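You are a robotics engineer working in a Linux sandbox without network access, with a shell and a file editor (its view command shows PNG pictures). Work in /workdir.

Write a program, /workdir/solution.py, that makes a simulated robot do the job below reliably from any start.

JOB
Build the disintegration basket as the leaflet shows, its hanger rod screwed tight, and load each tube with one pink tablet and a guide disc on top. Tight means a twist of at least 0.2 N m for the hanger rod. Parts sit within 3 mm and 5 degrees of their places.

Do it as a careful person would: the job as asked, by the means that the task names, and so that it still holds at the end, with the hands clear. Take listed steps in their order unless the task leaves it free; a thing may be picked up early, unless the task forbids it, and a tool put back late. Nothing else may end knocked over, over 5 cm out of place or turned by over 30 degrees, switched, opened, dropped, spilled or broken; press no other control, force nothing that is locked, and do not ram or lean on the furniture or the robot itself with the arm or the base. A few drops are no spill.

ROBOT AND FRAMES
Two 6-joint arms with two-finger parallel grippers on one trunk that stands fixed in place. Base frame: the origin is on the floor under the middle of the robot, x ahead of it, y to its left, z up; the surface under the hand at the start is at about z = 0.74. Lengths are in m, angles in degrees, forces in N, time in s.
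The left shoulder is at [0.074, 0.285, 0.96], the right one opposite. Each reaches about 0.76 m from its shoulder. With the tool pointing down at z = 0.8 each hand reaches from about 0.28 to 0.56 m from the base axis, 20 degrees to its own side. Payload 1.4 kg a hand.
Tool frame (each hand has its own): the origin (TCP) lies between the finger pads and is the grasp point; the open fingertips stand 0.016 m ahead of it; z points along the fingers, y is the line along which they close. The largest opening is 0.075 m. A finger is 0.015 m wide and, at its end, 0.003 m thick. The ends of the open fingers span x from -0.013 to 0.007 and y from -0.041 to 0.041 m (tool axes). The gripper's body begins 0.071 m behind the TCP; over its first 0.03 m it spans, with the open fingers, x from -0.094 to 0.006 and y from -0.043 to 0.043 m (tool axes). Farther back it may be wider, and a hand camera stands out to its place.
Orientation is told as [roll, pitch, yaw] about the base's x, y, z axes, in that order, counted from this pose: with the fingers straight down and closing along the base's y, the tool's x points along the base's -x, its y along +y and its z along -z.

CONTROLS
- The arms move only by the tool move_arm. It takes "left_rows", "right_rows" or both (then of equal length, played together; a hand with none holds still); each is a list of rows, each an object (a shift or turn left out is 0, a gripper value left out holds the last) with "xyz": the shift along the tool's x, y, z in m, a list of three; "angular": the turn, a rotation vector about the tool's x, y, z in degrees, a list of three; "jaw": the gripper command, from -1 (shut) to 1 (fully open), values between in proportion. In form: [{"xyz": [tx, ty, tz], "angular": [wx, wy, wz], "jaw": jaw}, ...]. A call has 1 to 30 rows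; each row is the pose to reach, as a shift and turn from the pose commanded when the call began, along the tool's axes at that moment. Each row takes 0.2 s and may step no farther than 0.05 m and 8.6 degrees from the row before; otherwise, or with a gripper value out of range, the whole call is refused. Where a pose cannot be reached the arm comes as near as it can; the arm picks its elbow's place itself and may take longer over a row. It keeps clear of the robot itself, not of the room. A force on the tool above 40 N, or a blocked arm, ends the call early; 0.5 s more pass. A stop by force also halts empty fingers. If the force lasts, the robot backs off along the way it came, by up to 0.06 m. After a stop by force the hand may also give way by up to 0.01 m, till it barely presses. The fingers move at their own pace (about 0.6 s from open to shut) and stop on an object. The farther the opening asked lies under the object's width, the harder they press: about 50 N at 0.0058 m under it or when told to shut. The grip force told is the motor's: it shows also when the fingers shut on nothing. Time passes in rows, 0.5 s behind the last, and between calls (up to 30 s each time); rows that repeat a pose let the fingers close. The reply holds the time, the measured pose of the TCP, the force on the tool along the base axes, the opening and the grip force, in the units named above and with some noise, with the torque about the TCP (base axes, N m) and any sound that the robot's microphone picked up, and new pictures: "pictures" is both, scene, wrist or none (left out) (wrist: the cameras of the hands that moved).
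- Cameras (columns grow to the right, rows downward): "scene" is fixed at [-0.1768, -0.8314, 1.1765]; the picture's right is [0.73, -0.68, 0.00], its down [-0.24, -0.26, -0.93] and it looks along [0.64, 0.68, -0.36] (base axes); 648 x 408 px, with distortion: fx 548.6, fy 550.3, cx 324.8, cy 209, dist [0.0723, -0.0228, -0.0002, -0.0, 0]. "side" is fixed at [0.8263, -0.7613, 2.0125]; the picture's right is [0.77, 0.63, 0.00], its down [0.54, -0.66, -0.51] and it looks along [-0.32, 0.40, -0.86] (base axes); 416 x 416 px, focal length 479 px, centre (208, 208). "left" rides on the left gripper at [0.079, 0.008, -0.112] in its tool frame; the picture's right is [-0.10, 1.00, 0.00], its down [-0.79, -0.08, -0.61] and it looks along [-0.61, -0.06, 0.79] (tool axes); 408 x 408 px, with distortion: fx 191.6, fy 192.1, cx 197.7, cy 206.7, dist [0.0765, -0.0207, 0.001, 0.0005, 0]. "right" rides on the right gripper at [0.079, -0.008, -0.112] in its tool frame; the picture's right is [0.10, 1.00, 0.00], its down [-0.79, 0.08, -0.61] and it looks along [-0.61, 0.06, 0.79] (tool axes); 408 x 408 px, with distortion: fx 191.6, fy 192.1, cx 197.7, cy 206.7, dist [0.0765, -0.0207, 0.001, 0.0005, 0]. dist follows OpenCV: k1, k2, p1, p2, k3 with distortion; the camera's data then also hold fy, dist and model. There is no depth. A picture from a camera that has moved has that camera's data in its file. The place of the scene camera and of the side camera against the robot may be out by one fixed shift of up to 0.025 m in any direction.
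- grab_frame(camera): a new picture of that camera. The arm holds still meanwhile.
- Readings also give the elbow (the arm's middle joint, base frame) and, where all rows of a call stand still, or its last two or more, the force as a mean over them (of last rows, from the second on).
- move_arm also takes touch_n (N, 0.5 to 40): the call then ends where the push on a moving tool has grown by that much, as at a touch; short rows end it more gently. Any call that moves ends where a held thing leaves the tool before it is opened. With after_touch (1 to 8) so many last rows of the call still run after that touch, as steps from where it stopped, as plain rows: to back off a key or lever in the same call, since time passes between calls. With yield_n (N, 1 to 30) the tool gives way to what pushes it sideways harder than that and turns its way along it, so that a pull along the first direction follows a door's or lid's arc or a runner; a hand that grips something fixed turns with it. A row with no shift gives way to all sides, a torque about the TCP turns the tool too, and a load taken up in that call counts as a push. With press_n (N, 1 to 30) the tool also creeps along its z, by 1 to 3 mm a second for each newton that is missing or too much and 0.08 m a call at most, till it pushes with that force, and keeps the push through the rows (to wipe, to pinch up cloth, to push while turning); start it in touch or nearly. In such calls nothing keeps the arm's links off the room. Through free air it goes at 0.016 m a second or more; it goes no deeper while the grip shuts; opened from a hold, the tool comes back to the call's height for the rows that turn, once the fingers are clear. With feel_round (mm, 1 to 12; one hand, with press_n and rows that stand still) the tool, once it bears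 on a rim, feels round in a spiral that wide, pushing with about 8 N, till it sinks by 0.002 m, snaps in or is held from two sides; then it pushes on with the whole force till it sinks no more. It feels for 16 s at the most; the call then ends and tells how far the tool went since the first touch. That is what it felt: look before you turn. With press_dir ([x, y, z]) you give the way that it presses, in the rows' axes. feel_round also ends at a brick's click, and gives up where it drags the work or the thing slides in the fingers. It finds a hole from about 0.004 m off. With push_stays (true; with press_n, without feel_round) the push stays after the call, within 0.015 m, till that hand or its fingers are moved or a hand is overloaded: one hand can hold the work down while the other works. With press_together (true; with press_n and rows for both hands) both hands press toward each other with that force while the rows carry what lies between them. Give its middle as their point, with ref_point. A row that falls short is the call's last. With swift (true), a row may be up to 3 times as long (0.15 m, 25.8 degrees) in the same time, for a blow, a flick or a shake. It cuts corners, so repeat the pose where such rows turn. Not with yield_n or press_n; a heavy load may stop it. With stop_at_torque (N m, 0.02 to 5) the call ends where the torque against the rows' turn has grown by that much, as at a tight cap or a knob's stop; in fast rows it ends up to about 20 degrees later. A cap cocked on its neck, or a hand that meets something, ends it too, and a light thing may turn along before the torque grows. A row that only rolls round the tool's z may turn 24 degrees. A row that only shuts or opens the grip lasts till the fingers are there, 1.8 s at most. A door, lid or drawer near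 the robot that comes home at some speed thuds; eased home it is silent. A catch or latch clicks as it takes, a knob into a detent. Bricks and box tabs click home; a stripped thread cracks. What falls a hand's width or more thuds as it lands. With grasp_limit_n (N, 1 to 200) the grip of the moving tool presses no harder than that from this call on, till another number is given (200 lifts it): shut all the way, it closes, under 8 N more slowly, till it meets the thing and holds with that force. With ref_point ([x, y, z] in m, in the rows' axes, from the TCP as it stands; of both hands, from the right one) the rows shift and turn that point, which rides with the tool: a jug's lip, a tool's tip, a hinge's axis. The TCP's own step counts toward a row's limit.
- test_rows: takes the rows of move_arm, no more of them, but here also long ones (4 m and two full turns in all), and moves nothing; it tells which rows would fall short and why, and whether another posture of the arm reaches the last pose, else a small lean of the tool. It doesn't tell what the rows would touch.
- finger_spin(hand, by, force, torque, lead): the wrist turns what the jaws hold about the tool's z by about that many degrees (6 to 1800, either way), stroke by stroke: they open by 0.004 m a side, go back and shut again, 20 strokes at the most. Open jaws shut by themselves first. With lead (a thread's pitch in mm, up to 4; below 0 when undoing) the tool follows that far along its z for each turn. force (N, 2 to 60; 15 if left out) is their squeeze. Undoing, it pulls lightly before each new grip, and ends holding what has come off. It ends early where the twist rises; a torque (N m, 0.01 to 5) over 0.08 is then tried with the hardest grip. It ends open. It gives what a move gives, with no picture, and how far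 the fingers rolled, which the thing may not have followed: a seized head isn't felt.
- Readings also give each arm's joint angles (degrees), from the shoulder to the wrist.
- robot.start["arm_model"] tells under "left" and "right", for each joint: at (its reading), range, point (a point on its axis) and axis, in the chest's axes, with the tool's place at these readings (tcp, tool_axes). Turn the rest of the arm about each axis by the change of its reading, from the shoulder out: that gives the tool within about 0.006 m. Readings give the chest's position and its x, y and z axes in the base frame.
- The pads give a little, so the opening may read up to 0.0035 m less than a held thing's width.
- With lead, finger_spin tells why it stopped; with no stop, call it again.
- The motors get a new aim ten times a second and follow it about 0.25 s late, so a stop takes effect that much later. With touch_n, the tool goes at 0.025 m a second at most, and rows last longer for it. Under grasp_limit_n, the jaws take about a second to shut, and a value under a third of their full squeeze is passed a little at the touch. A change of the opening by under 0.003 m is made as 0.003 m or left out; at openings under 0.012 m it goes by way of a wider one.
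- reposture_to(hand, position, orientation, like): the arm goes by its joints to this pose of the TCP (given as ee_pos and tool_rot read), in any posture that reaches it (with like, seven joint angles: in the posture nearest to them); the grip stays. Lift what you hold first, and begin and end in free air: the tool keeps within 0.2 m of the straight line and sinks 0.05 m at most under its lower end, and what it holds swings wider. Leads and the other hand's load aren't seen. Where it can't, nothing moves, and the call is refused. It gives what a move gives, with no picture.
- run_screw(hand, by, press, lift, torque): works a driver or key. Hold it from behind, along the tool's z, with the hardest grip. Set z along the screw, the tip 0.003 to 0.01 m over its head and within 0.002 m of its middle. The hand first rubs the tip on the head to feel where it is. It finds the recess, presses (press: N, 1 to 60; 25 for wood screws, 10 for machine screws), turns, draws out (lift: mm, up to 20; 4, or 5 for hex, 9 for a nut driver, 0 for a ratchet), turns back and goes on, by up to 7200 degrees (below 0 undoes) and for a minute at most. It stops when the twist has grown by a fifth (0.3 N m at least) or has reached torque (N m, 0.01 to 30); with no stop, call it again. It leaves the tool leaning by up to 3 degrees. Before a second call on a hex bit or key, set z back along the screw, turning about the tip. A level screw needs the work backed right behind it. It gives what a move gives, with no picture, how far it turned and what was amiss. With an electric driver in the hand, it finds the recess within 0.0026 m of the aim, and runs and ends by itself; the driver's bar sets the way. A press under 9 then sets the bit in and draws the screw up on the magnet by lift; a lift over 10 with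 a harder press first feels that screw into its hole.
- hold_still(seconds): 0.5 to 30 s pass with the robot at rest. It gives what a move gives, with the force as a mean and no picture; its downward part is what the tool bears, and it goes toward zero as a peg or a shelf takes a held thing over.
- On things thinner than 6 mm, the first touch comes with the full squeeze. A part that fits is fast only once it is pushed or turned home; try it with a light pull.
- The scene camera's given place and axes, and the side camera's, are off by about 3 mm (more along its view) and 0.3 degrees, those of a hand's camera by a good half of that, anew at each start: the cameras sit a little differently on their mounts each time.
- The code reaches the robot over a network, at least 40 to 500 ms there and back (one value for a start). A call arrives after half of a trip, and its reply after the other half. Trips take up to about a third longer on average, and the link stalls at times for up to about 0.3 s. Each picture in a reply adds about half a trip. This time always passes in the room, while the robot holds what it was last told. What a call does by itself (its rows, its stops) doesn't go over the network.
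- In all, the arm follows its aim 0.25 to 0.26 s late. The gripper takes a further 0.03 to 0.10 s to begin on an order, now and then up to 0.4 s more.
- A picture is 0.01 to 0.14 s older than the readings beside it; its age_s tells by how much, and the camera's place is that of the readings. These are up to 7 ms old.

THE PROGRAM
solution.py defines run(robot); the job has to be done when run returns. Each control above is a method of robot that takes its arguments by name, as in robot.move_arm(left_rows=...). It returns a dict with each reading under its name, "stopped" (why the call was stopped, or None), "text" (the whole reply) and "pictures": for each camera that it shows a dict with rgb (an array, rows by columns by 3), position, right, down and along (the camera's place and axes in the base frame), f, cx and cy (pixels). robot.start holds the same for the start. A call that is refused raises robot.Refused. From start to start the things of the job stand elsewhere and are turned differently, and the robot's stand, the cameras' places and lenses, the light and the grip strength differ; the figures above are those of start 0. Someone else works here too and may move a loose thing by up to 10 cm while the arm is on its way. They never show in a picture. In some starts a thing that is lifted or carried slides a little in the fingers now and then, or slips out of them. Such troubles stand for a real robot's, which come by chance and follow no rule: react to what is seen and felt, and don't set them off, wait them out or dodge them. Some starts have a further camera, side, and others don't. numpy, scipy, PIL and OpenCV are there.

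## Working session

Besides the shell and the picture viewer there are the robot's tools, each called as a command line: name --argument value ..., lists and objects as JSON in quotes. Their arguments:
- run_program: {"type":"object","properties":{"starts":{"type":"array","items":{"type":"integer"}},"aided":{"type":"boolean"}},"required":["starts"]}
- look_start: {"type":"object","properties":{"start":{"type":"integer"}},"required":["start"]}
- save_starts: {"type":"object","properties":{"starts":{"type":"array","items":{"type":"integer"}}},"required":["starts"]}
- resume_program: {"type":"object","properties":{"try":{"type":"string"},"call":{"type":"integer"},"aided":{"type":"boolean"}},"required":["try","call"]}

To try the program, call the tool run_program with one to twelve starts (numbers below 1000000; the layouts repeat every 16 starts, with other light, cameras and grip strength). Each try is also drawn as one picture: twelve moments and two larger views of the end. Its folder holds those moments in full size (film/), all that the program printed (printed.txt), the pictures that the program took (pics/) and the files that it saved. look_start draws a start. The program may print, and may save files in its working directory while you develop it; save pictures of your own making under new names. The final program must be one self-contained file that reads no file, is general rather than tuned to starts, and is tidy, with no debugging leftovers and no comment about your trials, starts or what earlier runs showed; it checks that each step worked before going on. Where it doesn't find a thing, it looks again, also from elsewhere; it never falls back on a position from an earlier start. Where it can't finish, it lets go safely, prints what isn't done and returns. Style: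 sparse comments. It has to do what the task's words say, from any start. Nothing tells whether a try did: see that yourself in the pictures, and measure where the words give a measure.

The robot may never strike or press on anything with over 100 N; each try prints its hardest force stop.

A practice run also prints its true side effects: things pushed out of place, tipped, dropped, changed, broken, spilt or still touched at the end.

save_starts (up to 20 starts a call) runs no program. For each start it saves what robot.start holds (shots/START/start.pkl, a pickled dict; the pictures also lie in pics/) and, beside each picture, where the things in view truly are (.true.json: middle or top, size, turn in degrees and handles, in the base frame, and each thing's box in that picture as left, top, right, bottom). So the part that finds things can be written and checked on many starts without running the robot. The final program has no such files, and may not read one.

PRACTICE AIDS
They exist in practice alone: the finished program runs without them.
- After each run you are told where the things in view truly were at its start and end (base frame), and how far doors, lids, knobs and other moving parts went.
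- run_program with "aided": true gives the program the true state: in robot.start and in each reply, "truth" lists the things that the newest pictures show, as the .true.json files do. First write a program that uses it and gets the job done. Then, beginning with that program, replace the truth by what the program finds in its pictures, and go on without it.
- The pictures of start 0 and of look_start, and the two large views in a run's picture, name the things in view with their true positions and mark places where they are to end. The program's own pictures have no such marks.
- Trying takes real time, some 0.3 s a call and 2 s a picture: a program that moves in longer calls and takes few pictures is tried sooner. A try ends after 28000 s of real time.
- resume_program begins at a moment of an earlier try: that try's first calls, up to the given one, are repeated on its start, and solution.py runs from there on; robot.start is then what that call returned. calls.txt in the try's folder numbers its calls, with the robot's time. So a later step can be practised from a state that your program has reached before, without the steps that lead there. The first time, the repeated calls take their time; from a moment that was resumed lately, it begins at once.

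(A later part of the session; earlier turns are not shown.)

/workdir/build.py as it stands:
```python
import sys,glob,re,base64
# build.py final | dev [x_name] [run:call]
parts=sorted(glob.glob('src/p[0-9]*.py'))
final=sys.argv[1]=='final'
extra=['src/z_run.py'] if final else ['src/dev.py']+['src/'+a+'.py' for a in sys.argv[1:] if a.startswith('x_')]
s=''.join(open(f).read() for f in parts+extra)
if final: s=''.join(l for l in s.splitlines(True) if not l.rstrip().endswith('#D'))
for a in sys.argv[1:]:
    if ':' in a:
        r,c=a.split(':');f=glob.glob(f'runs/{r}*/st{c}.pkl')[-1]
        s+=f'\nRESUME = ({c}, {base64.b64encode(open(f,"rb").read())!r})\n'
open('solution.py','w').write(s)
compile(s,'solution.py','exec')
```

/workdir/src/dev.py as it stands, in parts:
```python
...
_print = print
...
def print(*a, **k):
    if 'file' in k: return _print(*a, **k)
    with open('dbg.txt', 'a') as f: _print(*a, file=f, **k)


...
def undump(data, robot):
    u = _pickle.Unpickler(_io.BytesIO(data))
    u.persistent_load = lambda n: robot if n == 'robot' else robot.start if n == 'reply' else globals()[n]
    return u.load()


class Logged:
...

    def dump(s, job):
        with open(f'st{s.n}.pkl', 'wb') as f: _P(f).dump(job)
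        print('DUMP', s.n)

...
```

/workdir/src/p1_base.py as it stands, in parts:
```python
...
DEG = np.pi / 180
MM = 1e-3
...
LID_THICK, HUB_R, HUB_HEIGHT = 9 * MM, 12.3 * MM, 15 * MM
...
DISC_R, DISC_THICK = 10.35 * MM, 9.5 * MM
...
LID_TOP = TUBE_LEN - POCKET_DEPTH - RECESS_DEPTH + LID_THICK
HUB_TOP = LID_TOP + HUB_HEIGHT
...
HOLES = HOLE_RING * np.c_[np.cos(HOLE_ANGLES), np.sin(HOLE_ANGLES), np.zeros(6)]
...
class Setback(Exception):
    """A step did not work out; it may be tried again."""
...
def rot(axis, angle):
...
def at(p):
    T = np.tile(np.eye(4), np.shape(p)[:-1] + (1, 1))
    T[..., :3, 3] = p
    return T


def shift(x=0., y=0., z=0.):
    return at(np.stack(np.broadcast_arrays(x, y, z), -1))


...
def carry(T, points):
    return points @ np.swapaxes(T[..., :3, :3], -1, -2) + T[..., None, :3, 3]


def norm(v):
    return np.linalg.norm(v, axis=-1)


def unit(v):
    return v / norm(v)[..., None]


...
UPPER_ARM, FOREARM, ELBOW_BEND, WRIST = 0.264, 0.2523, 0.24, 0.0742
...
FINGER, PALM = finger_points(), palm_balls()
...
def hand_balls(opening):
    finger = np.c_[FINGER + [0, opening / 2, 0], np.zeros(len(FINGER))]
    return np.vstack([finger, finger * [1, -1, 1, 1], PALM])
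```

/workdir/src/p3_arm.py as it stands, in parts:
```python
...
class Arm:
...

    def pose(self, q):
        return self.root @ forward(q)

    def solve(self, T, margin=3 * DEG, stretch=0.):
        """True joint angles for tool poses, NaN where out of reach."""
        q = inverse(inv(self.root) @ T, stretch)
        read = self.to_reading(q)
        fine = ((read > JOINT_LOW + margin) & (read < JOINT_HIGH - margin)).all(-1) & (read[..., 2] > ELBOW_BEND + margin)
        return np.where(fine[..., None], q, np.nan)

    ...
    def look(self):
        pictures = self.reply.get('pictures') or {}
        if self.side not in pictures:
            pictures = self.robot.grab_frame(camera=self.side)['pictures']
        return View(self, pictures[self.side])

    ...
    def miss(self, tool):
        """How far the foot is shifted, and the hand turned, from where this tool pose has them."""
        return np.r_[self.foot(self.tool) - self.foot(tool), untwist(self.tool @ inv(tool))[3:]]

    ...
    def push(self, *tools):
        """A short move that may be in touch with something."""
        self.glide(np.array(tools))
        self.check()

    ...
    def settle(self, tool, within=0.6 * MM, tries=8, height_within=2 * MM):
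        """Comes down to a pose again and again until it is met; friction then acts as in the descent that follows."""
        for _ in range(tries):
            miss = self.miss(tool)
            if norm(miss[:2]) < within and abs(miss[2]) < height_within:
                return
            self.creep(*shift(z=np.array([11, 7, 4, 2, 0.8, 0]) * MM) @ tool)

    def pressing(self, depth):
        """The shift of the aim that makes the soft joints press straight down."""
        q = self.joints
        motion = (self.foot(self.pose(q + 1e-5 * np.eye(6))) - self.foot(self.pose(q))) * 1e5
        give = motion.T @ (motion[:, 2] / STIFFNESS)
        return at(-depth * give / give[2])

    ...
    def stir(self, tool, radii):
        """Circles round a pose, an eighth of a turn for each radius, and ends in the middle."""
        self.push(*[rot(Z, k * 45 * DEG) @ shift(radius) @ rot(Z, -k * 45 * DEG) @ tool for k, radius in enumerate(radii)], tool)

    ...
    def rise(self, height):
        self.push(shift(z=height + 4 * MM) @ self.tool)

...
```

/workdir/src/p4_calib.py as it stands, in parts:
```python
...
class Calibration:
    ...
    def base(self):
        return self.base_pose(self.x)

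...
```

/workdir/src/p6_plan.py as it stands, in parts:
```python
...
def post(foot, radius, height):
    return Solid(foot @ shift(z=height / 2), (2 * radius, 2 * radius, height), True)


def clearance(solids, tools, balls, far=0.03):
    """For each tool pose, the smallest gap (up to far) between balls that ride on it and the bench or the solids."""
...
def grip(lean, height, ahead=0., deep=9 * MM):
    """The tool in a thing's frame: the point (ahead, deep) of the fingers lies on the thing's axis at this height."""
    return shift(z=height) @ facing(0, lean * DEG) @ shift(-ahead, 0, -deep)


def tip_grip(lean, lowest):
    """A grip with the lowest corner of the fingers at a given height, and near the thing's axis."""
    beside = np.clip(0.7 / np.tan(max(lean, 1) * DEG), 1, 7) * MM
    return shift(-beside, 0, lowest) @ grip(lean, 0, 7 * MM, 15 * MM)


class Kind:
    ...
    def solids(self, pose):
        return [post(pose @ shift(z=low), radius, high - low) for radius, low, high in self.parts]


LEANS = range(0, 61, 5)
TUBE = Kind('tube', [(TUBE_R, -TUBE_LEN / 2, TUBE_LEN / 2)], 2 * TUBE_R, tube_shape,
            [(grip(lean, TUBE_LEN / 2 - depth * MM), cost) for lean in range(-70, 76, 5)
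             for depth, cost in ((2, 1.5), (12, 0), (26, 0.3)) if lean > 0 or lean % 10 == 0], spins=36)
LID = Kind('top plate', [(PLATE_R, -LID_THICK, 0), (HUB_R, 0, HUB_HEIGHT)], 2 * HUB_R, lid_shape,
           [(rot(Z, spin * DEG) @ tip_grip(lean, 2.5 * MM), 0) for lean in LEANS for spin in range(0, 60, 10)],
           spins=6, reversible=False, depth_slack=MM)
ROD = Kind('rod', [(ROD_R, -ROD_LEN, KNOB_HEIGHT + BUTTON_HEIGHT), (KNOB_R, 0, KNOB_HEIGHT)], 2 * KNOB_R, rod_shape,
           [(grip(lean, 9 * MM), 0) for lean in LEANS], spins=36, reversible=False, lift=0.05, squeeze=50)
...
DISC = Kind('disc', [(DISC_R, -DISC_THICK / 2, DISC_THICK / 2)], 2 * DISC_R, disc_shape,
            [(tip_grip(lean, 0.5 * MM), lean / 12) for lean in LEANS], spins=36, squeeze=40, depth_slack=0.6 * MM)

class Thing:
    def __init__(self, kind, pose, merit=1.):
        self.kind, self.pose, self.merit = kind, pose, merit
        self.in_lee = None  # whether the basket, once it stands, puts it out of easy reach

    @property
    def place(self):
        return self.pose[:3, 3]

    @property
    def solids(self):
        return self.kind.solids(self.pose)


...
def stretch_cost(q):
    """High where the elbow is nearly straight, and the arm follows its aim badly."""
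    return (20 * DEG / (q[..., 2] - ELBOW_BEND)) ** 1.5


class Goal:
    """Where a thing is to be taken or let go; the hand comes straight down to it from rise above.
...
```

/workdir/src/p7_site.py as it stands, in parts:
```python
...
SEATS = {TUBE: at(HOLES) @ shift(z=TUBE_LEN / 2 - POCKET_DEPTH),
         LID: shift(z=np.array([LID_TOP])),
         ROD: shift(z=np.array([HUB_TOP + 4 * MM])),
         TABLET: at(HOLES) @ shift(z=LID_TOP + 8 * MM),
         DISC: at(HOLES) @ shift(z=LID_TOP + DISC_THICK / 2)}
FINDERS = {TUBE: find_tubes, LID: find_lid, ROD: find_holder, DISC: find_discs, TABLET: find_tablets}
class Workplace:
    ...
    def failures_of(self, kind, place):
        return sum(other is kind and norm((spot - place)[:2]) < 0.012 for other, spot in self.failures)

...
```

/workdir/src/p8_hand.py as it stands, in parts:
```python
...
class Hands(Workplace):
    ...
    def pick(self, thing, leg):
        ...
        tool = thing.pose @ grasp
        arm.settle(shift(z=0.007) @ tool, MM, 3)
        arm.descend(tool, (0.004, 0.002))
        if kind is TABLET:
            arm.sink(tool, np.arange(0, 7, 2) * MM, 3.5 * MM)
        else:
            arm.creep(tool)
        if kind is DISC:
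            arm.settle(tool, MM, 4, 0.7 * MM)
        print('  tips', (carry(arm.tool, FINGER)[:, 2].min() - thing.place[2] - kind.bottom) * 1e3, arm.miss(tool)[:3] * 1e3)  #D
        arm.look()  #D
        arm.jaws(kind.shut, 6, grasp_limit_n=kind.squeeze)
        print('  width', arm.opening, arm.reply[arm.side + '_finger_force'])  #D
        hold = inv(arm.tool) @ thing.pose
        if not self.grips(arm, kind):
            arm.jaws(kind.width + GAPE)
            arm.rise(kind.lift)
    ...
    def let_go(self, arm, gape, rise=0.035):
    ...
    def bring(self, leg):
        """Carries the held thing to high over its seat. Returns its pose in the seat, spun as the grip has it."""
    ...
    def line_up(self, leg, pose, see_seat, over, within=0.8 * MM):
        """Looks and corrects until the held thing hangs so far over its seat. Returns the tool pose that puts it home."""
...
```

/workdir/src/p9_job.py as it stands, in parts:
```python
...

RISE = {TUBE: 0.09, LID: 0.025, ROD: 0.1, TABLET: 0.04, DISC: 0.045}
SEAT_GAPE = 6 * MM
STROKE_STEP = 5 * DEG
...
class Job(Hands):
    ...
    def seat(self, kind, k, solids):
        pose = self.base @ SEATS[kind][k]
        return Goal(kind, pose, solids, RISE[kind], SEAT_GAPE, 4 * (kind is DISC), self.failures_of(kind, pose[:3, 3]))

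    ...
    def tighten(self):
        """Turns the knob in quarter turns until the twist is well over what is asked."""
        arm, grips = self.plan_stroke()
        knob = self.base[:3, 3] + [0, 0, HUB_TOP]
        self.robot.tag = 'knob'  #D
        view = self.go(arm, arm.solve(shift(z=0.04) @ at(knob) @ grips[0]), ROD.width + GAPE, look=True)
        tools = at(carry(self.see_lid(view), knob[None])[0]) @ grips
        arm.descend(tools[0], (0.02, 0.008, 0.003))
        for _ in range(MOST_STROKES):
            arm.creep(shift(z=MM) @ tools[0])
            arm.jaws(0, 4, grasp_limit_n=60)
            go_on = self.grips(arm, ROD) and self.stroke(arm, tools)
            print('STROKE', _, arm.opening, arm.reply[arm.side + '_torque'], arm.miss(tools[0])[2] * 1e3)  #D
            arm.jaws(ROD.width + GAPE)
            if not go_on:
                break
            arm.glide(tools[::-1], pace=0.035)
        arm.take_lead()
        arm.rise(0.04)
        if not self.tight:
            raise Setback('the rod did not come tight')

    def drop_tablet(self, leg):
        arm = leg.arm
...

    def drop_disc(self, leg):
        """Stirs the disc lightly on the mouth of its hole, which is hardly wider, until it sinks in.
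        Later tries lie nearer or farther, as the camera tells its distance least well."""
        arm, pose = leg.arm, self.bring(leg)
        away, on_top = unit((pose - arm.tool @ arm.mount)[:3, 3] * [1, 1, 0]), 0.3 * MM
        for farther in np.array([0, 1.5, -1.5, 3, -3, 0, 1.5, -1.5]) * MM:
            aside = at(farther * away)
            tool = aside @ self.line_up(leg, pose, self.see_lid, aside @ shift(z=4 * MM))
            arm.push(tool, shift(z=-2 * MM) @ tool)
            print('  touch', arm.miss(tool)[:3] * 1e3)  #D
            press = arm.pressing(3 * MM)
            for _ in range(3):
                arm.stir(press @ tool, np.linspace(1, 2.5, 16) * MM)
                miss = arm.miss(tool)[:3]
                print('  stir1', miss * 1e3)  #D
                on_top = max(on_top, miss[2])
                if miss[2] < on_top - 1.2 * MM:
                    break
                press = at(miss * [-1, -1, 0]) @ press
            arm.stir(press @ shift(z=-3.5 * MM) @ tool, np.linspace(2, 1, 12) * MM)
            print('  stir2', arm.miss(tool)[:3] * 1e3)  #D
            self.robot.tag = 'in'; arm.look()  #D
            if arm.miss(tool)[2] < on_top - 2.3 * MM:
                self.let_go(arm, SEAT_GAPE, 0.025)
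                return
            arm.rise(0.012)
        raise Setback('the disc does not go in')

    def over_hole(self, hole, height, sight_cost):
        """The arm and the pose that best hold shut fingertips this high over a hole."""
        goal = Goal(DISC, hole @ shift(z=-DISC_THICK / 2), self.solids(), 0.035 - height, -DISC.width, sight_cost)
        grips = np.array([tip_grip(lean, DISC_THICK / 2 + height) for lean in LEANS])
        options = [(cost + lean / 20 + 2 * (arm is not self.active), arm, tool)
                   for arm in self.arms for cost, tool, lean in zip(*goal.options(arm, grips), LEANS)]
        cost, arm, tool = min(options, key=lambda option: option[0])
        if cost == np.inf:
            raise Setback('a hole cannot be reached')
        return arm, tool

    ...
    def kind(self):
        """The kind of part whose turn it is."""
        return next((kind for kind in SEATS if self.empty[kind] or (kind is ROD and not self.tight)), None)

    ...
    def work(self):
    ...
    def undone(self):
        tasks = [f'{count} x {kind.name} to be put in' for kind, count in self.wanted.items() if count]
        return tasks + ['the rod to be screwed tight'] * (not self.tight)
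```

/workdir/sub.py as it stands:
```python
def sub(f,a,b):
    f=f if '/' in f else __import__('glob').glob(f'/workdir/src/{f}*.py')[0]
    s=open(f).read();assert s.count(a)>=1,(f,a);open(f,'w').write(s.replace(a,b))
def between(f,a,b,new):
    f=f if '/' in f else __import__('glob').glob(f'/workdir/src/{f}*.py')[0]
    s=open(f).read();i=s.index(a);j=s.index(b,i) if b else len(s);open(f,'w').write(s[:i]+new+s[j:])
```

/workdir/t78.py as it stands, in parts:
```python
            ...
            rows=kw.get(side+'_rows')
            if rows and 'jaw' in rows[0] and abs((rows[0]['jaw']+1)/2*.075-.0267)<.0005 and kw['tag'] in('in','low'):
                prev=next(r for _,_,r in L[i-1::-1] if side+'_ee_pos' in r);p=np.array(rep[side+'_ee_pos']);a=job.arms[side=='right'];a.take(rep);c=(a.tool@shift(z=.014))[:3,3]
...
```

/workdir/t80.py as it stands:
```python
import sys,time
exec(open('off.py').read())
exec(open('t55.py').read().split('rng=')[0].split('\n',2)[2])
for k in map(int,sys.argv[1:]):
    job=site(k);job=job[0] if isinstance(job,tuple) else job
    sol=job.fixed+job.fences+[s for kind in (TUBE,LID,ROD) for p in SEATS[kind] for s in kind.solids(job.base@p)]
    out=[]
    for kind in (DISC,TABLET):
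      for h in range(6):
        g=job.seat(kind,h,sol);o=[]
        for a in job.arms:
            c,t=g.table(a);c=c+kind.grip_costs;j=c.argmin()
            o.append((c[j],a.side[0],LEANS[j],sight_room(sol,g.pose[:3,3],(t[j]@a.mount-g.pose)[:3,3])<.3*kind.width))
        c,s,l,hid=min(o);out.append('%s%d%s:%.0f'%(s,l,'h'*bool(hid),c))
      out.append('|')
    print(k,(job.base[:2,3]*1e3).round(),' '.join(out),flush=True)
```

```bash
cd /workdir && cat > t82.py <<'E'
import sys,time
exec(open('off.py').read())
def site(k): return undump(open(f'v/site{k}.pkl','rb').read(),None)
edge=np.array([(7,y,z) for z in np.arange(15,-70,-2.) for y in (0,np.interp(z,(-55,-19,-10,0,15),(29,10.3,6.8,4.7,3)))])*MM
def hb(o):
    e=np.c_[edge+[0,o/2,0],np.zeros(len(edge))];return np.vstack([hand_balls(o),e,e*[1,-1,1,1]])
for k in map(int,sys.argv[1:]):
    job=site(k);rod=ROD.solids(job.base@shift(z=HUB_TOP))+LID.solids(job.base@SEATS[LID][0])[1:]
    for h in range(6):
        H=job.base@shift(z=LID_TOP)@at(HOLES[h])
        for a in job.arms:
            res=[]
            for L in np.arange(20,66,2.5):
                yaw=np.arange(-180,180,1.)*DEG
                T=H@rot(Z,yaw)@shift(-.0005)@grip(L,0,7*MM,15*MM)
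                q=a.solve(T);q2=a.solve(shift(z=.02)@T);ok=~np.isnan(q+q2).any(-1)
                if not ok.any(): continue
                T,q,q2=T[ok],q[ok],q2[ok]
                g=np.minimum(clearance(rod+job.fixed,T,hb(.0192),.005),clearance(rod+job.fixed,T,hb(.025),.005))
                j=np.argmax(g-.0005*stretch_cost(q2))
                if g[j]>-.001: res.append('%g:%.1f/%d'%(L,g[j]*1e3,(q2[j,2]-ELBOW_BEND)/DEG))
            if res and (float(res[0].split(':')[0])>25 or len(res)<6): print(k,h,a.side[0],round(norm((H-a.root)[:2,3])*1e3),' '.join(res))
E
python t82.py 5 13 15
```

```text
5 0 l 584 30:-0.1/17 32.5:0.2/22 35:2.6/14 37.5:4.9/14 40:5.0/30 42.5:5.0/44 45:5.0/54 47.5:5.0/61 50:5.0/67 52.5:5.0/71 55:5.0/76 57.5:5.0/80 60:5.0/84 62.5:5.0/88 65:5.0/91
5 2 l 590 30:0.1/15 32.5:0.2/27 35:0.2/34 37.5:1.5/13 40:3.3/17 42.5:5.0/18 45:5.0/36 47.5:5.0/47 50:5.0/54 52.5:5.0/60 55:5.0/66 57.5:5.0/71 60:5.0/76 62.5:5.0/81 65:5.0/84
5 3 l 621 40:-0.5/13 42.5:0.1/24 45:0.2/28 47.5:0.2/30 50:0.2/39 52.5:0.7/27 55:0.9/37 57.5:1.0/46 60:1.1/50 62.5:1.4/37 65:1.6/47
5 4 l 633 37.5:-0.9/6
5 5 l 615 37.5:0.2/20 40:0.3/27 42.5:0.3/37 45:0.2/44 47.5:0.2/47 50:0.5/43 52.5:0.7/50 55:0.9/56 57.5:1.0/62 60:1.9/20 62.5:2.6/22 65:3.5/18
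5 5 r 583 27.5:4.1/14 30:2.8/28 32.5:1.7/37 35:0.6/44 37.5:-0.4/50
13 0 r 648 47.5:-0.2/18 50:0.1/21 52.5:0.2/24 55:0.4/21 57.5:1.0/23 60:1.1/32 62.5:1.2/39 65:1.4/38
13 1 r 618 35:-0.4/12 37.5:0.2/23 40:0.3/32 42.5:2.0/12 45:4.3/13 47.5:5.0/26 50:5.0/37 52.5:5.0/45 55:5.0/52 57.5:5.0/58 60:5.0/64 62.5:5.0/70 65:5.0/74
13 2 r 598 30:1.5/4 32.5:4.1/23 35:5.0/33 37.5:5.0/41 40:5.0/48 42.5:5.0/54 45:5.0/59 47.5:5.0/63 50:5.0/68 52.5:5.0/72 55:5.0/75 57.5:5.0/79 60:5.0/82 62.5:5.0/85 65:5.0/87
13 3 r 610 35:-0.5/12 37.5:1.9/14 40:4.2/16 42.5:5.0/29 45:5.0/42 47.5:5.0/51 50:5.0/57 52.5:5.0/63 55:5.0/68 57.5:5.0/72 60:5.0/76 62.5:5.0/80 65:5.0/83
13 4 r 641 42.5:0.1/21 45:0.2/28 47.5:0.2/33 50:0.5/29 52.5:0.7/38 55:0.9/45 57.5:1.0/52 60:1.1/57 62.5:2.0/20 65:2.8/19
15 0 l 654 42.5:-0.9/8 45:0.2/21 47.5:0.2/29 50:0.5/28 52.5:0.7/38 55:0.9/45 57.5:1.0/51 60:1.8/21 62.5:2.7/18 65:3.6/18
15 0 r 626 37.5:-0.5/12 62.5:-0.9/16 65:-0.7/23
15 1 l 625 37.5:0.8/11 40:4.0/14 42.5:5.0/27 45:5.0/40 47.5:5.0/48 50:5.0/54 52.5:5.0/60 55:5.0/64 57.5:5.0/69 60:5.0/72 62.5:5.0/76 65:5.0/79
15 1 r 603 32.5:0.1/15 35:0.2/28 37.5:0.2/36 40:0.3/43 42.5:0.3/50 45:0.2/55 47.5:0.2/59 50:0.9/20 52.5:2.0/20 55:2.9/19 57.5:4.0/16 60:4.9/17 62.5:5.0/31 65:5.0/40
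15 2 l 617 35:3.8/9 37.5:5.0/25 40:5.0/36 42.5:5.0/44 45:5.0/50 47.5:5.0/55 50:5.0/60 52.5:5.0/64 55:5.0/68 57.5:5.0/72 60:5.0/75 62.5:5.0/78 65:5.0/81
15 2 r 573 27.5:-0.6/10 30:2.2/13 32.5:4.1/22 35:5.0/31 37.5:5.0/41 40:5.0/50 42.5:5.0/58 45:5.0/65 47.5:5.0/71 50:5.0/76 52.5:5.0/80 55:5.0/83 57.5:5.0/87 60:5.0/90 62.5:5.0/93 65:5.0/95
15 3 l 641 40:0.2/12 42.5:0.3/25 45:0.2/34 47.5:1.2/13 50:2.9/14 52.5:4.4/16 55:5.0/25 57.5:5.0/36 60:5.0/45 62.5:5.0/53 65:5.0/58
15 4 l 670 55:-0.8/17 57.5:-0.8/25 60:-0.3/24 62.5:0.3/18 65:1.0/19
15 4 r 591 30:0.1/19 32.5:0.2/30 35:0.2/38 37.5:0.2/45 40:0.3/51 42.5:2.3/17 45:4.3/16 47.5:5.0/26 50:5.0/37 52.5:5.0/45 55:5.0/53 57.5:5.0/59 60:5.0/65 62.5:5.0/71 65:5.0/75
15 5 r 620 45:-0.2/17 47.5:0.0/20 50:0.1/28 52.5:0.2/28 55:0.3/23 57.5:1.0/20 60:1.0/32 62.5:1.2/37 65:1.4/33
```

```bash
cd /workdir && cat > t83.py <<'E'
exec(open('t82.py').read().split('for k in map')[0])
H=at(HOLES[0]*0+[0,0,1]);c=shift(-.031,0,1)
rod=[post(c,HUB_R,HUB_HEIGHT),*ROD.solids(c@shift(z=HUB_HEIGHT))]
for o in (.0192,.025):
  print(o,'phi',*['%4d'%p for p in (0,3,6,10,20,30,40,50,55,60,65,70,75,80,90,110,130,150,180)])
  for L in (0,10,20,25,30,35,40,45,50,55,60,65):
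    T=H@rot(Z,np.array((0,3,6,10,20,30,40,50,55,60,65,70,75,80,90,110,130,150,180))*DEG)@shift(-.0005)@grip(L,0,7*MM,15*MM)
    print('%10d'%L,*['%4.1f'%x for x in clearance(rod,T,hb(o),.009)*1e3])
E
python t83.py
```

```text
0.0192 phi    0    3    6   10   20   30   40   50   55   60   65   70   75   80   90  110  130  150  180
         0  9.0  9.0  9.0  9.0  9.0  9.0  9.0  7.1  5.5  4.1  2.7  1.6  0.7 -0.1 -1.1 -0.0 -5.4 -6.5 -3.3
        10  9.0  9.0  9.0  9.0  9.0  8.2  4.8  1.9  0.6 -0.0 -1.2 -2.3 -2.2 -1.2  0.6  0.5 -4.2 -7.7 -3.3
        20  8.2  7.5  6.9  6.0  4.3  2.8 -0.4 -2.3 -4.3 -5.0 -2.3 -2.2 -1.4 -0.1  1.8 -0.0 -3.8 -6.9 -1.6
        25  5.5  4.7  3.9  2.4  0.4  0.3 -2.4 -4.4 -4.7 -3.3 -3.2 -2.2 -0.6  1.3  1.7  0.3 -3.3 -5.7 -0.0
        30  2.8  1.9  0.8 -0.8 -3.2 -2.0 -4.5 -5.1 -4.5 -4.5 -3.2 -1.4  0.7  1.2  1.9  1.2 -3.0 -3.6  2.7
        35  0.6 -0.4 -1.0 -1.8 -5.0 -4.2 -5.9 -6.0 -5.9 -4.4 -2.3 -0.1  0.4  0.4  2.0  1.3 -2.3 -1.3  5.4
        40 -1.4 -2.2 -2.9 -3.8 -4.9 -6.0 -7.5 -7.5 -5.9 -3.5 -1.2 -0.6 -0.6  1.1  1.9  1.8 -1.0  1.1  7.5
        45 -2.7 -3.6 -5.0 -5.8 -6.9 -7.6 -7.6 -7.4 -4.9 -2.6 -1.8 -1.5  0.5  1.6  2.3  2.1  0.6  3.6  9.0
        50 -3.4 -4.9 -6.1 -7.5 -7.5 -7.4 -7.4 -5.6 -3.9 -3.2 -2.4 -0.2  0.9  1.4  3.0  2.3  2.5  5.5  9.0
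        55 -3.4 -5.0 -6.6 -7.6 -7.6 -5.6 -5.6 -4.8 -4.8 -3.5 -1.1  0.1  0.8  1.7  3.1  3.0  3.7  6.8  9.0
        60 -3.1 -4.0 -5.0 -5.4 -6.3 -6.7 -6.7 -6.7 -4.8 -2.3 -1.0 -0.0  1.1  2.5  3.6  3.9  4.8  8.1  9.0
        65 -3.3 -4.2 -4.2 -5.7 -6.8 -6.8 -6.8 -6.2 -3.8 -2.2 -1.1  0.3  1.9  2.7  4.0  4.4  5.8  8.9  9.0
0.025 phi    0    3    6   10   20   30   40   50   55   60   65   70   75   80   90  110  130  150  180
         0  9.0  9.0  9.0  9.0  9.0  9.0  9.0  6.6  4.7  2.9  1.3 -0.2 -0.9 -1.8 -3.0 -2.9 -6.5 -6.5 -0.4
        10  9.0  9.0  9.0  9.0  9.0  8.1  4.9  1.2 -0.2 -1.0 -2.1 -3.3 -4.0 -2.9 -1.2 -2.1 -6.9 -7.7 -0.4
        20  9.0  8.8  7.9  6.8  4.4  2.5 -0.4 -2.6 -3.9 -5.4 -4.2 -4.2 -3.3 -2.3 -1.1 -1.7 -6.0 -6.9  0.9
        25  7.1  6.1  5.2  4.0  0.5 -0.7 -2.4 -4.7 -5.4 -5.1 -5.1 -4.2 -2.9 -1.0 -1.0 -1.6 -6.2 -5.7  2.2
        30  4.7  3.6  2.5  1.2 -2.8 -3.0 -4.5 -6.3 -6.3 -6.3 -5.2 -3.7 -1.5 -1.5 -0.5 -1.7 -5.1 -3.6  4.4
        35  2.3  1.1  0.4 -1.0 -4.1 -4.3 -5.9 -7.6 -7.6 -6.5 -4.7 -2.5 -2.0 -1.5  0.2 -1.6 -3.7 -1.3  7.0
        40  0.4 -0.6 -1.4 -2.9 -4.7 -6.0 -7.5 -7.5 -7.5 -6.0 -3.7 -2.8 -2.1 -1.2  0.2 -0.9 -2.4  1.1  9.0
        45 -0.5 -1.9 -3.1 -4.5 -6.7 -7.6 -7.6 -7.6 -6.9 -4.8 -3.6 -3.0 -1.9 -0.5  0.2 -0.8 -1.3  3.6  9.0
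        50 -0.5 -2.1 -3.7 -5.8 -7.5 -7.5 -7.2 -6.3 -5.5 -4.7 -4.0 -2.8 -1.3 -0.3  0.2 -0.4  0.7  5.3  9.0
        55 -0.5 -2.1 -3.7 -5.8 -7.6 -6.8 -5.6 -5.8 -5.9 -5.2 -3.9 -2.2 -0.8 -0.4  0.3  0.4  2.0  6.6  9.0
        60 -0.5 -2.1 -3.4 -4.5 -6.1 -6.7 -6.7 -6.7 -6.7 -5.2 -3.4 -1.7 -1.3 -0.3  0.8  1.1  3.2  7.9  9.0
        65 -0.4 -2.0 -3.6 -4.2 -6.8 -6.8 -6.8 -6.8 -5.3 -4.2 -2.7 -2.3 -0.9 -0.2  1.2  1.7  4.4  8.7  9.0
```

```bash
cd /workdir && cat > e.py <<'E'
from sub import *
sub('p6','''    beside = np.clip(0.7 / np.tan(max(lean, 1) * DEG), 1, 7) * MM
''','''    beside = min(1.4 / np.tan(2 * max(lean, 1) * DEG), 7) * MM
''')
sub('p6','''[(tip_grip(lean, 0.5 * MM), lean / 12) for lean in LEANS], spins=36,''','''[(tip_grip(lean, 0.5 * MM), lean / 12) for lean in np.arange(0, 63, 2.5)], spins=72,''')
sub('p7','''DISC: at(HOLES) @ shift(z=LID_TOP + DISC_THICK / 2)}''','''DISC: at(HOLES) @ shift(z=LID_TOP + 0.2 * MM)}''')
sub('p9','''TABLET: 0.04, DISC: 0.045}
SEAT_GAPE = 6 * MM''','''TABLET: 0.04, DISC: 0.035}
SEAT_GAPE = 6 * MM''')
sub('p9','''        return Goal(kind, pose, solids, RISE[kind], SEAT_GAPE, 4 * (kind is DISC), self.failures_of(kind, pose[:3, 3]))''',
'''        gape, sight_cost = (2 * MM, 3) if kind is DISC else (SEAT_GAPE, 0)
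        return Goal(kind, pose, solids, RISE[kind], gape, sight_cost, self.failures_of(kind, pose[:3, 3]))''')
sub('p9','''            raise Setback('the rod did not come tight')
''','''            raise Setback('the rod did not come tight')
        self.fitted[-1].pose = at(knob)
''')
between('p9','    def drop_disc','    def over_hole','''    def drop_disc(self, leg):
        """Stirs the disc lightly on the mouth of its hole, which is hardly wider, and presses it in until the fingertips
        meet the plate; let go any higher, it may tumble. Later tries lie nearer or farther, as the camera tells that least well."""
        arm, pose = leg.arm, self.bring(leg)
        away = unit((pose - arm.tool @ arm.mount)[:3, 3] * [1, 1, 0])
        for tries, farther in enumerate(np.array([0, 1.5, -1.5, 3, -3, 0, 1.5, -1.5]) * MM):
            over = at(farther * away) @ shift(z=DISC_THICK / 2)
            home = self.line_up(leg, pose, self.see_lid, shift(z=4 * MM) @ over)
            mouth, plate = over @ home, (home @ arm.hold)[2, 3]
            arm.push(mouth, shift(z=-2 * MM) @ mouth)
            print('  touch', arm.miss(mouth)[:3] * 1e3, round((arm.lowest - plate) * 1e3, 1), self.robot.disc(arm))  #D
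            press = arm.pressing(3 * MM)
            for _ in range(3):
                arm.stir(press @ mouth, np.linspace(1, 2.5, 16) * MM)
                print('  stir1', arm.miss(mouth)[:3] * 1e3, round((arm.lowest - plate) * 1e3, 1), self.robot.disc(arm))  #D
                if arm.lowest - plate < 2.5 * MM:
                    break
                press = at(arm.miss(mouth)[:3] * [-1, -1, 0]) @ press
            for depth in (4 * MM, 7 * MM, 10 * MM):
                arm.stir(arm.pressing(depth) @ shift(z=-2 * MM) @ arm.tool, np.linspace(2, 0.7, 12) * MM)
                print('  stir2', arm.miss(mouth)[:3] * 1e3, round((arm.lowest - plate) * 1e3, 1), self.robot.disc(arm), arm.reply[arm.side + '_wrist_force'])  #D
                if arm.lowest - plate > 3.2 * MM:
                    break
            if arm.lowest - plate < (1.2 + 0.15 * tries) * MM:
                arm.push(shift(z=2 * MM) @ arm.tool)
                print('  eased', arm.miss(mouth)[:3] * 1e3, round((arm.lowest - plate) * 1e3, 1), self.robot.disc(arm))  #D
                self.robot.tag = 'in'; arm.look()  #D
                self.let_go(arm, 3.5 * MM, 0.025)
                return
            arm.rise(0.012)
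        raise Setback('the disc does not go in')

''')
sub('p3','''    def pose(self, q):''','''    @property
    def lowest(self):
        """The height of the fingertips."""
        return carry(self.tool, hand_balls(self.opening)[:2 * len(FINGER), :3])[:, 2].min()

    def pose(self, q):''')
sub('p8','arm.settle(tool, MM, 4, 0.7 * MM)','arm.settle(tool, 1.2 * MM, 12, 0.7 * MM)')
sub('dev','''    def dump(s, job):''','''    def disc(s, arm):
        return [(round(t['centre'][0] * 1e3), round(t['centre'][1] * 1e3), round(t['centre'][2] * 1e3), t['tilt']) for t in arm.reply.get('truth', []) if 'disc' in t['name'] and t['centre'][2] > 0.83]

    def dump(s, job):''')
sub('/workdir/t78.py','abs((rows[0][\'jaw\']+1)/2*.075-.0267)<.0005','min(abs((rows[0][\'jaw\']+1)/2*.075-w) for w in(.0267,.0242))<.0005')
sub('/workdir/t80.py','''for kind in (TUBE,LID,ROD) for p in SEATS[kind] for s in kind.solids(job.base@p)]''','''for kind in (TUBE,LID,ROD) for p in SEATS[kind] for s in kind.solids(job.base@p@shift(z=-.004*(kind is ROD)))]''')
sub('/workdir/t80.py','LEANS[j]','round(np.arccos(-t[j][2,2])/DEG)')
E
python e.py; cat > src/x_disc.py <<'E'


def main(job):
    job.fitted[-1].pose = at(job.base[:3, 3] + [0, 0, HUB_TOP])
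    job.work()
    _print('undone', job.undone())
E
time (python t80.py $(seq 0 7) > v/o1 & python t80.py $(seq 8 15) >v/o2; wait); cat v/o1 v/o2
```

```text
0 [ 547. -113.] r20h:9 r30:6 r30:5 r30:7 r23h:8 r25h:8 | r30:3 r25:3 r30:3 r30:3 r25h:3 r25h:2 |
1 [442. -11.] l0:5 l30:5 r30:5 r0:5 r13:7 l13:7 | r20h:2 l30:3 r30:3 l20h:2 l20h:2 r20h:2 |
2 [451.  -5.] l0:5 l30:5 r30:5 r0:5 r13:7 r20h:7 | r20h:2 l30:3 r30:3 l20h:3 l25h:2 r20h:2 |
3 [432. -65.] r0:5 l30:5 r30:5 r0:5 r0:5 r8:6 | r15h:2 l30:3 r30:3 r0:3 r15h:2 r15h:2 |
4 [504. 244.] l0:5 l30:5 l30:5 l0:5 l0:5 l0h:6 | l0:2 l30:3 l30:3 l0h:2 l15h:2 l15h:2 |
5 [550. -61.] l38:8 l32:5 r30:5 r35:7 r32:10 r30h:9 | r30:4 l35:3 r30:3 r30:3 r35:4 r30h:4 |
6 [501.  37.] l30:6 l30:5 r30:5 r30:6 l25h:8 l23h:8 | l30:3 l30:3 r30:3 l25h:3 l25h:2 l25h:3 |
7 [509. 134.] l0h:6 l30:5 l30:6 l0:6 l18h:7 l15:7 | l0h:3 l30:3 l0h:3 l20h:3 l20h:2 l20h:2 |
8 [495. -63.] l32:7 l30:5 r30:5 r0:5 r15:7 r20h:7 | r20h:3 l30:3 r30:3 r0:3 r20h:3 r20h:2 |
9 [ 490. -111.] r0:5 l30:5 r30:5 r0:5 r10:6 r15h:7 | r15h:2 l35:3 r30:3 r0:3 r15h:2 r20h:2 |
10 [453. -11.] l0:5 l30:5 r30:5 r0:5 l20h:7 l15:7 | r20h:3 l30:3 r30:3 l20h:2 l20h:2 r25h:2 |
11 [503. -68.] r0:7 l30:5 r30:5 r0:5 r15:7 r20h:7 | r20h:3 l30:3 r30:3 r0:3 r20h:3 r20h:2 |
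12 [ 444. -106.] r0:5 l30:5 r30:5 r0:5 r0:5 r0:5 | r10h:2 l30:3 r30:3 r0:3 r10h:2 r15h:2 |
13 [556.  89.] l32:7 l30:5 r35:6 r43:9 l28h:8 l30:10 | l30:3 l30:3 r35:3 l30:3 l30h:3 l35:4 |
14 [440.  40.] l0:5 l30:5 r30:5 l0:5 l10:6 l8:6 | l0:3 l30:2 r30:3 l15h:2 l20h:2 l15h:2 |
15 [602. -47.] l48h:14 l43:9 r35:7 r30:5 r32:10 r55h:17 | l50:5 r40:4 l40:4 r35:3 r35:4 r50:7 |
real	0m31.400s
user	1m1.001s
sys	0m0.386s
```

```bash
cd /workdir && python build.py dev x_disc 036_start85:917
```

```text
(no output)
```

resume_program --try "036_start85" --call 917 --aided true

```text
start 85: the program ran to its end; ended at 3079 s after 340 calls; force stops 0; side effects: none; picture: runs/037_start85/film.png
truly, at the start (base frame, m): basket tube middle [0.432, 0.055, 0.779], turned 114.0 degrees; pink test tablet middle [0.371, -0.474, 0.743], turned 2.0 degrees; guide disc middle [0.553, -0.216, 0.759], turned -94.0 degrees; basket tube middle [0.708, 0.024, 0.753], turned -176.0 degrees; pink test tablet middle [0.474, -0.058, 0.746], turned -90.0 degrees; guide disc middle [0.55, -0.262, 0.759], turned -94.0 degrees; basket tube middle [0.664, -0.142, 0.779], turned 58.0 degrees; pink test tablet middle [0.714, -0.255, 0.743], turned 175.0 degrees; guide disc middle [0.547, -0.308, 0.759], turned -94.0 degrees; basket tube middle [0.738, 0.158, 0.753], turned -53.0 degrees; pink test tablet middle [0.371, -0.235, 0.743], turned 53.0 degrees; guide disc middle [0.544, -0.354, 0.759], turned -94.0 degrees; basket tube middle [0.577, 0.341, 0.779], turned -168.0 degrees; pink test tablet middle [0.406, -0.365, 0.743], turned -32.0 degrees; guide disc middle [0.54, -0.4, 0.759], turned -94.0 degrees; basket tube middle [0.373, -0.09, 0.779], turned 16.0 degrees
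truly, at the end (base frame, m): basket tube middle [0.576, -0.044, 0.799], turned 134.0 degrees; pink test tablet middle [0.522, -0.042, 0.763], turned 93.0 degrees; guide disc middle [0.576, -0.075, 0.771], turned -37.0 degrees; basket tube middle [0.55, -0.09, 0.799], turned -135.0 degrees; guide disc middle [0.55, -0.09, 0.771], turned -10.0 degrees; basket tube middle [0.523, -0.044, 0.799], turned 77.0 degrees; pink test tablet middle [0.577, -0.074, 0.763], turned -144.0 degrees; guide disc middle [0.523, -0.075, 0.771], turned -66.0 degrees; basket tube middle [0.55, -0.029, 0.799], turned 127.0 degrees; pink test tablet middle [0.524, -0.074, 0.763], turned 74.0 degrees; guide disc middle [0.576, -0.044, 0.771], turned -55.0 degrees; basket tube middle [0.523, -0.075, 0.799], turned 135.0 degrees; pink test tablet middle [0.551, -0.088, 0.763], turned -11.0 degrees; guide disc middle [0.524, -0.044, 0.771], turned -94.0 degrees; basket tube middle [0.576, -0.075, 0.799], turned 4.0 degrees; pink test tablet middle [0.576, -0.041, 0.763], turned 95.0 degrees
undone []
```

```bash
cd /workdir; r=$(ls runs | tail -1); grep -E "^(DISC|SETBACK|FETCH|DRAG)|tips|touch|stir|eased|DOWN|hole|wipe" runs/$r/dbg.txt | sed 's/ \+/ /g' | cut -c1-120; python t78.py $r
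```

```text
DISC 2 [ 546.03 -308.95 758.93] ('right', 6.7, True, 30, 30) call 917
 tips 5.952590931808634 [0.51 0.21 0.69]
 touch [-0.24 0.24 0.02] 3.0 [(524, -73, 845, 2)]
 stir1 [-1.69 -0.43 -2.37] 0.6 [(523, -75, 843, 2)]
 stir2 [-1.53 -0.64 -3.28] -0.3 [(523, -75, 842, 2)] [-1.8, -1.1, 1.5]
 stir2 [-1.58 -0.58 -3.63] -0.6 [(523, -75, 842, 3)] [-1.9, -1.6, 1.9]
 stir2 [-1.58 -0.46 -3.73] -0.7 [(523, -75, 842, 4)] [-1.0, -0.2, 3.8]
 eased [-1.86 -0.64 -2.87] 0.1 [(522, -75, 842, 4)]
 DOWN 0.04 0.61 [ -1.63 1. 105.36] [('e disc', 0.771), ('tablet', 0.763)]
DISC 1 [ 539.62 -401.07 759. ] ('right', 8.1, True, 30, 30) call 956
 tips 5.5481256624346456 [0.87 0.33 0.3 ]
 touch [-0.53 0.14 -1.46] 1.8 [(524, -44, 844, 1)]
 stir1 [-0.1 0.51 1.96] 5.0 [(524, -44, 847, 1)]
 stir1 [0.26 0.63 0.75] 3.8 [(524, -44, 846, 1)]
 stir1 [-0.06 0.23 1.26] 4.3 [(524, -45, 846, 1)]
 stir2 [-0.12 0.17 -0.32] 2.6 [(524, -45, 845, 3)] [0.6, -0.4, -0.2]
 stir2 [-0.35 -0.22 -2.64] 0.0 [(523, -44, 843, 4)] [-0.7, -1.7, 1.6]
 stir2 [ 0.64 -1.53 -2.67] -0.4 [(524, -44, 843, 6)] [1.0, 0.6, 2.4]
 eased [ 0.82 -1.24 -2.06] 0.2 [(524, -44, 843, 6)]
 DOWN -0.0 0.39 [ -1.01 0.93 165.02] [('tablet', 0.763), ('e disc', 0.771)]
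DISC 3 [ 549.05 -263.02 758.79] ('right', 9.3, True, 32, 32) call 995
 tips 5.5476568428306186 [0.82 0.7 0.29]
 touch [-0.38 0.71 0.96] 5.8 [(548, -88, 846, 0)]
 stir1 [-0.03 1.6 0.97] 5.7 [(549, -86, 846, 1)]
 stir1 [-0.45 1.37 1.04] 5.8 [(548, -87, 846, 1)]
 stir1 [-1.1 1.32 0.73] 5.5 [(548, -88, 846, 1)]
 stir2 [-0.05 1.87 0.97] 5.6 [(549, -87, 846, 1)] [3.1, 0.6, 1.8]
 touch [1.2 2.23 0.75] 5.4 [(550, -85, 846, 2)]
 stir1 [-0.1 2.55 0.79] 5.4 [(549, -85, 846, 3)]
 stir1 [-0.86 1.01 0.6 ] 5.2 [(548, -87, 846, 3)]
 stir1 [-0.23 0. 0.46] 5.1 [(549, -88, 846, 3)]
 stir2 [1.02 1.21 0.35] 4.8 [(550, -86, 846, 4)] [7.5, 1.7, 3.3]
 touch [-0.3 1.3 -0.82] 3.8 [(549, -89, 844, 2)]
 stir1 [-0.42 0.46 -4.04] 0.5 [(549, -91, 841, 2)]
 stir2 [ 0.53 0.47 -5.02] -0.6 [(550, -91, 841, 2)] [1.5, -0.3, 2.5]
 stir2 [ 0.77 0.64 -5.36] -1.1 [(550, -91, 840, 3)] [1.0, 0.4, 3.9]
 stir2 [ 0.42 1.36 -5.54] -1.4 [(550, -91, 840, 4)] [1.8, 0.1, 4.8]
 eased [ 0.59 1.53 -4.76] -0.6 [(550, -91, 841, 4)]
 DOWN 0.04 0.35 [ -2.62 0.97 169.55] [('e disc', 0.771), ('tablet', 0.763)]
DISC 5 [ 542.99 -355.1 758.89] ('right', 10.3, True, 30, 30) call 1053
 tips 5.462102189434849 [-0.05 -0.3 0.2 ]
 touch [1.09 0.47 2.87] 8.1 [(580, -41, 849, 0)]
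 stir1 [ 1.08 -0.17 1.1 ] 6.3 [(581, -43, 848, 1)]
 stir1 [ 0.11 -0.65 -0.1 ] 5.1 [(580, -44, 846, 2)]
 stir1 [ 0.51 -0.48 0.4 ] 5.6 [(581, -43, 847, 2)]
 stir2 [ 1.96 -0.29 -0.62] 4.6 [(582, -43, 846, 3)] [2.0, 1.0, 1.2]
 touch [ 1.4 -0.01 1.4 ] 6.6 [(582, -41, 848, 2)]
 stir1 [ 0.99 -0.26 0.82] 6.0 [(582, -42, 847, 3)]
 stir1 [ 0.33 -0.64 0.45] 5.6 [(581, -42, 847, 3)]
 stir1 [-0.25 -0.95 -0.46] 4.7 [(581, -42, 846, 3)]
 stir2 [ 1.42 -0.02 -0.45] 4.7 [(583, -41, 846, 4)] [2.9, 1.0, 1.6]
 touch [ 0.77 0.1 -0.41] 4.8 [(579, -42, 846, 3)]
 stir1 [ 0.16 -0.97 -1.45] 3.7 [(578, -43, 844, 3)]
 stir1 [-0.6 -0.84 -1.04] 4.1 [(577, -43, 845, 3)]
 stir1 [ 0.79 -0.3 -0.24] 4.9 [(578, -43, 846, 3)]
 stir2 [ 0.7 -0.96 -1.25] 3.9 [(578, -43, 845, 4)] [5.8, 2.7, 3.0]
 touch [0.52 0.69 0.01] 5.1 [(583, -40, 846, 3)]
 stir1 [ 0.56 1.28 -0.21] 4.9 [(584, -41, 846, 4)]
 stir1 [-0.18 0.8 0.01] 5.2 [(582, -41, 846, 4)]
 stir1 [0.21 0.02 0.01] 5.2 [(583, -42, 846, 4)]
 stir2 [ 1.94 0.93 -0.43] 4.8 [(585, -41, 846, 5)] [-2.4, -0.3, 2.1]
 touch [ 0.66 -0.33 -0.8 ] 4.4 [(577, -44, 846, 3)]
 stir1 [ 0.65 -0.21 -1.16] 4.0 [(578, -44, 845, 4)]
 stir1 [-0.48 -0.8 -2.44] 2.7 [(577, -45, 844, 4)]
 stir1 [-0.44 -0.86 -3.27] 1.9 [(577, -45, 843, 4)]
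 stir2 [ 0.18 -0.48 -4.96] 0.2 [(577, -45, 842, 5)] [1.1, 0.9, 2.3]
 stir2 [ 0.36 -0.4 -5.39] -0.2 [(577, -44, 842, 6)] [-1.2, -0.6, 2.8]
 stir2 [ 0.53 -0.26 -5.57] -0.4 [(578, -44, 842, 7)] [-0.4, 0.1, 2.7]
 eased [ 0.55 -0.22 -4.66] 0.5 [(577, -44, 842, 7)]
 DOWN 0.05 0.55 [ -2.06 0.2 111.28] [('e disc', 0.771)]
DISC 0 [ 536.39 -447.12 758.95] ('right', 11.5, True, 30, 30) call 1176
 tips 4.5771258841539 [-0.71 0.4 -0.66]
 touch [ 0.51 -0.21 1.07] 4.2 []
 stir1 [-1.25 -1.51 -1.01] 2.1 []
 stir2 [-1.76 -1.5 -2.52] 0.7 [] [-2.5, -1.2, -0.2]
 stir2 [-1.73 -1.19 -3.15] 0.0 [] [-3.2, -1.1, 0.7]
 stir2 [-1.34 -1.68 -3.19] -0.1 [] [-0.2, 0.0, 2.5]
 eased [-1.48 -1.7 -2.41] 0.7 []
 DOWN -0.01 0.34 [ -1.18 1.26 165.04] []
DISC 4 [ 552.58 -217.22 758.79] ('right', 12.3, True, 33, 32) call 1214
 tips 4.798000517088753 [-0.52 -0.12 -0.45]
 touch [ 0.02 -0.16 -0.05] 2.7 [(577, -72, 845, 2)]
 stir1 [-0.86 0.04 -1.23] 1.6 [(577, -73, 844, 3)]
 stir2 [-0.83 0.22 -1.74] 1.0 [(577, -74, 844, 3)] [-0.7, -0.1, 1.5]
 stir2 [-0.65 -0.06 -2.61] 0.1 [(577, -74, 843, 4)] [0.8, -1.2, 4.0]
 stir2 [-0.4 -0.15 -2.85] -0.2 [(577, -75, 843, 5)] [-3.1, -0.5, 3.2]
 eased [-0.38 -0.04 -2.03] 0.6 [(577, -75, 843, 5)]
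 DOWN 0.04 0.47 [ -3.35 1.27 140.57] [('e disc', 0.771), ('tablet', 0.763)]
037_start85
   953 2 r L33 move [0.  1.1 1.1] F [-3.  0. -1.] w19.3 -2:842/4 -1:842/4 0:771/0
   992 1 r L34 move [2.2 1.1 0.8] F [3. 4. 1.] w19.3 -2:843/6 -1:843/6 0:843/26 1:771/0
   1051 3 r L35 move [ 2.  -0.2  2. ] F [-3. -1.  0.] w19.3 -2:841/4 -1:841/4 0:771/0
   1173 5 r L34 move [ 0.2 -0.3 -0.2] F [-0.  0.  0.] w19.3 -2:842/7 -1:842/7 0:771/0
   1212 0 r L33 move [0.7 1.7 1.3] F [ 1.  0. -0.] w19.3 
   1254 4 r L39 move [ 2.9 -1.4  1.5] F [ 1.  0. -1.] w19.3 -2:843/5 -1:843/5 0:771/0
```

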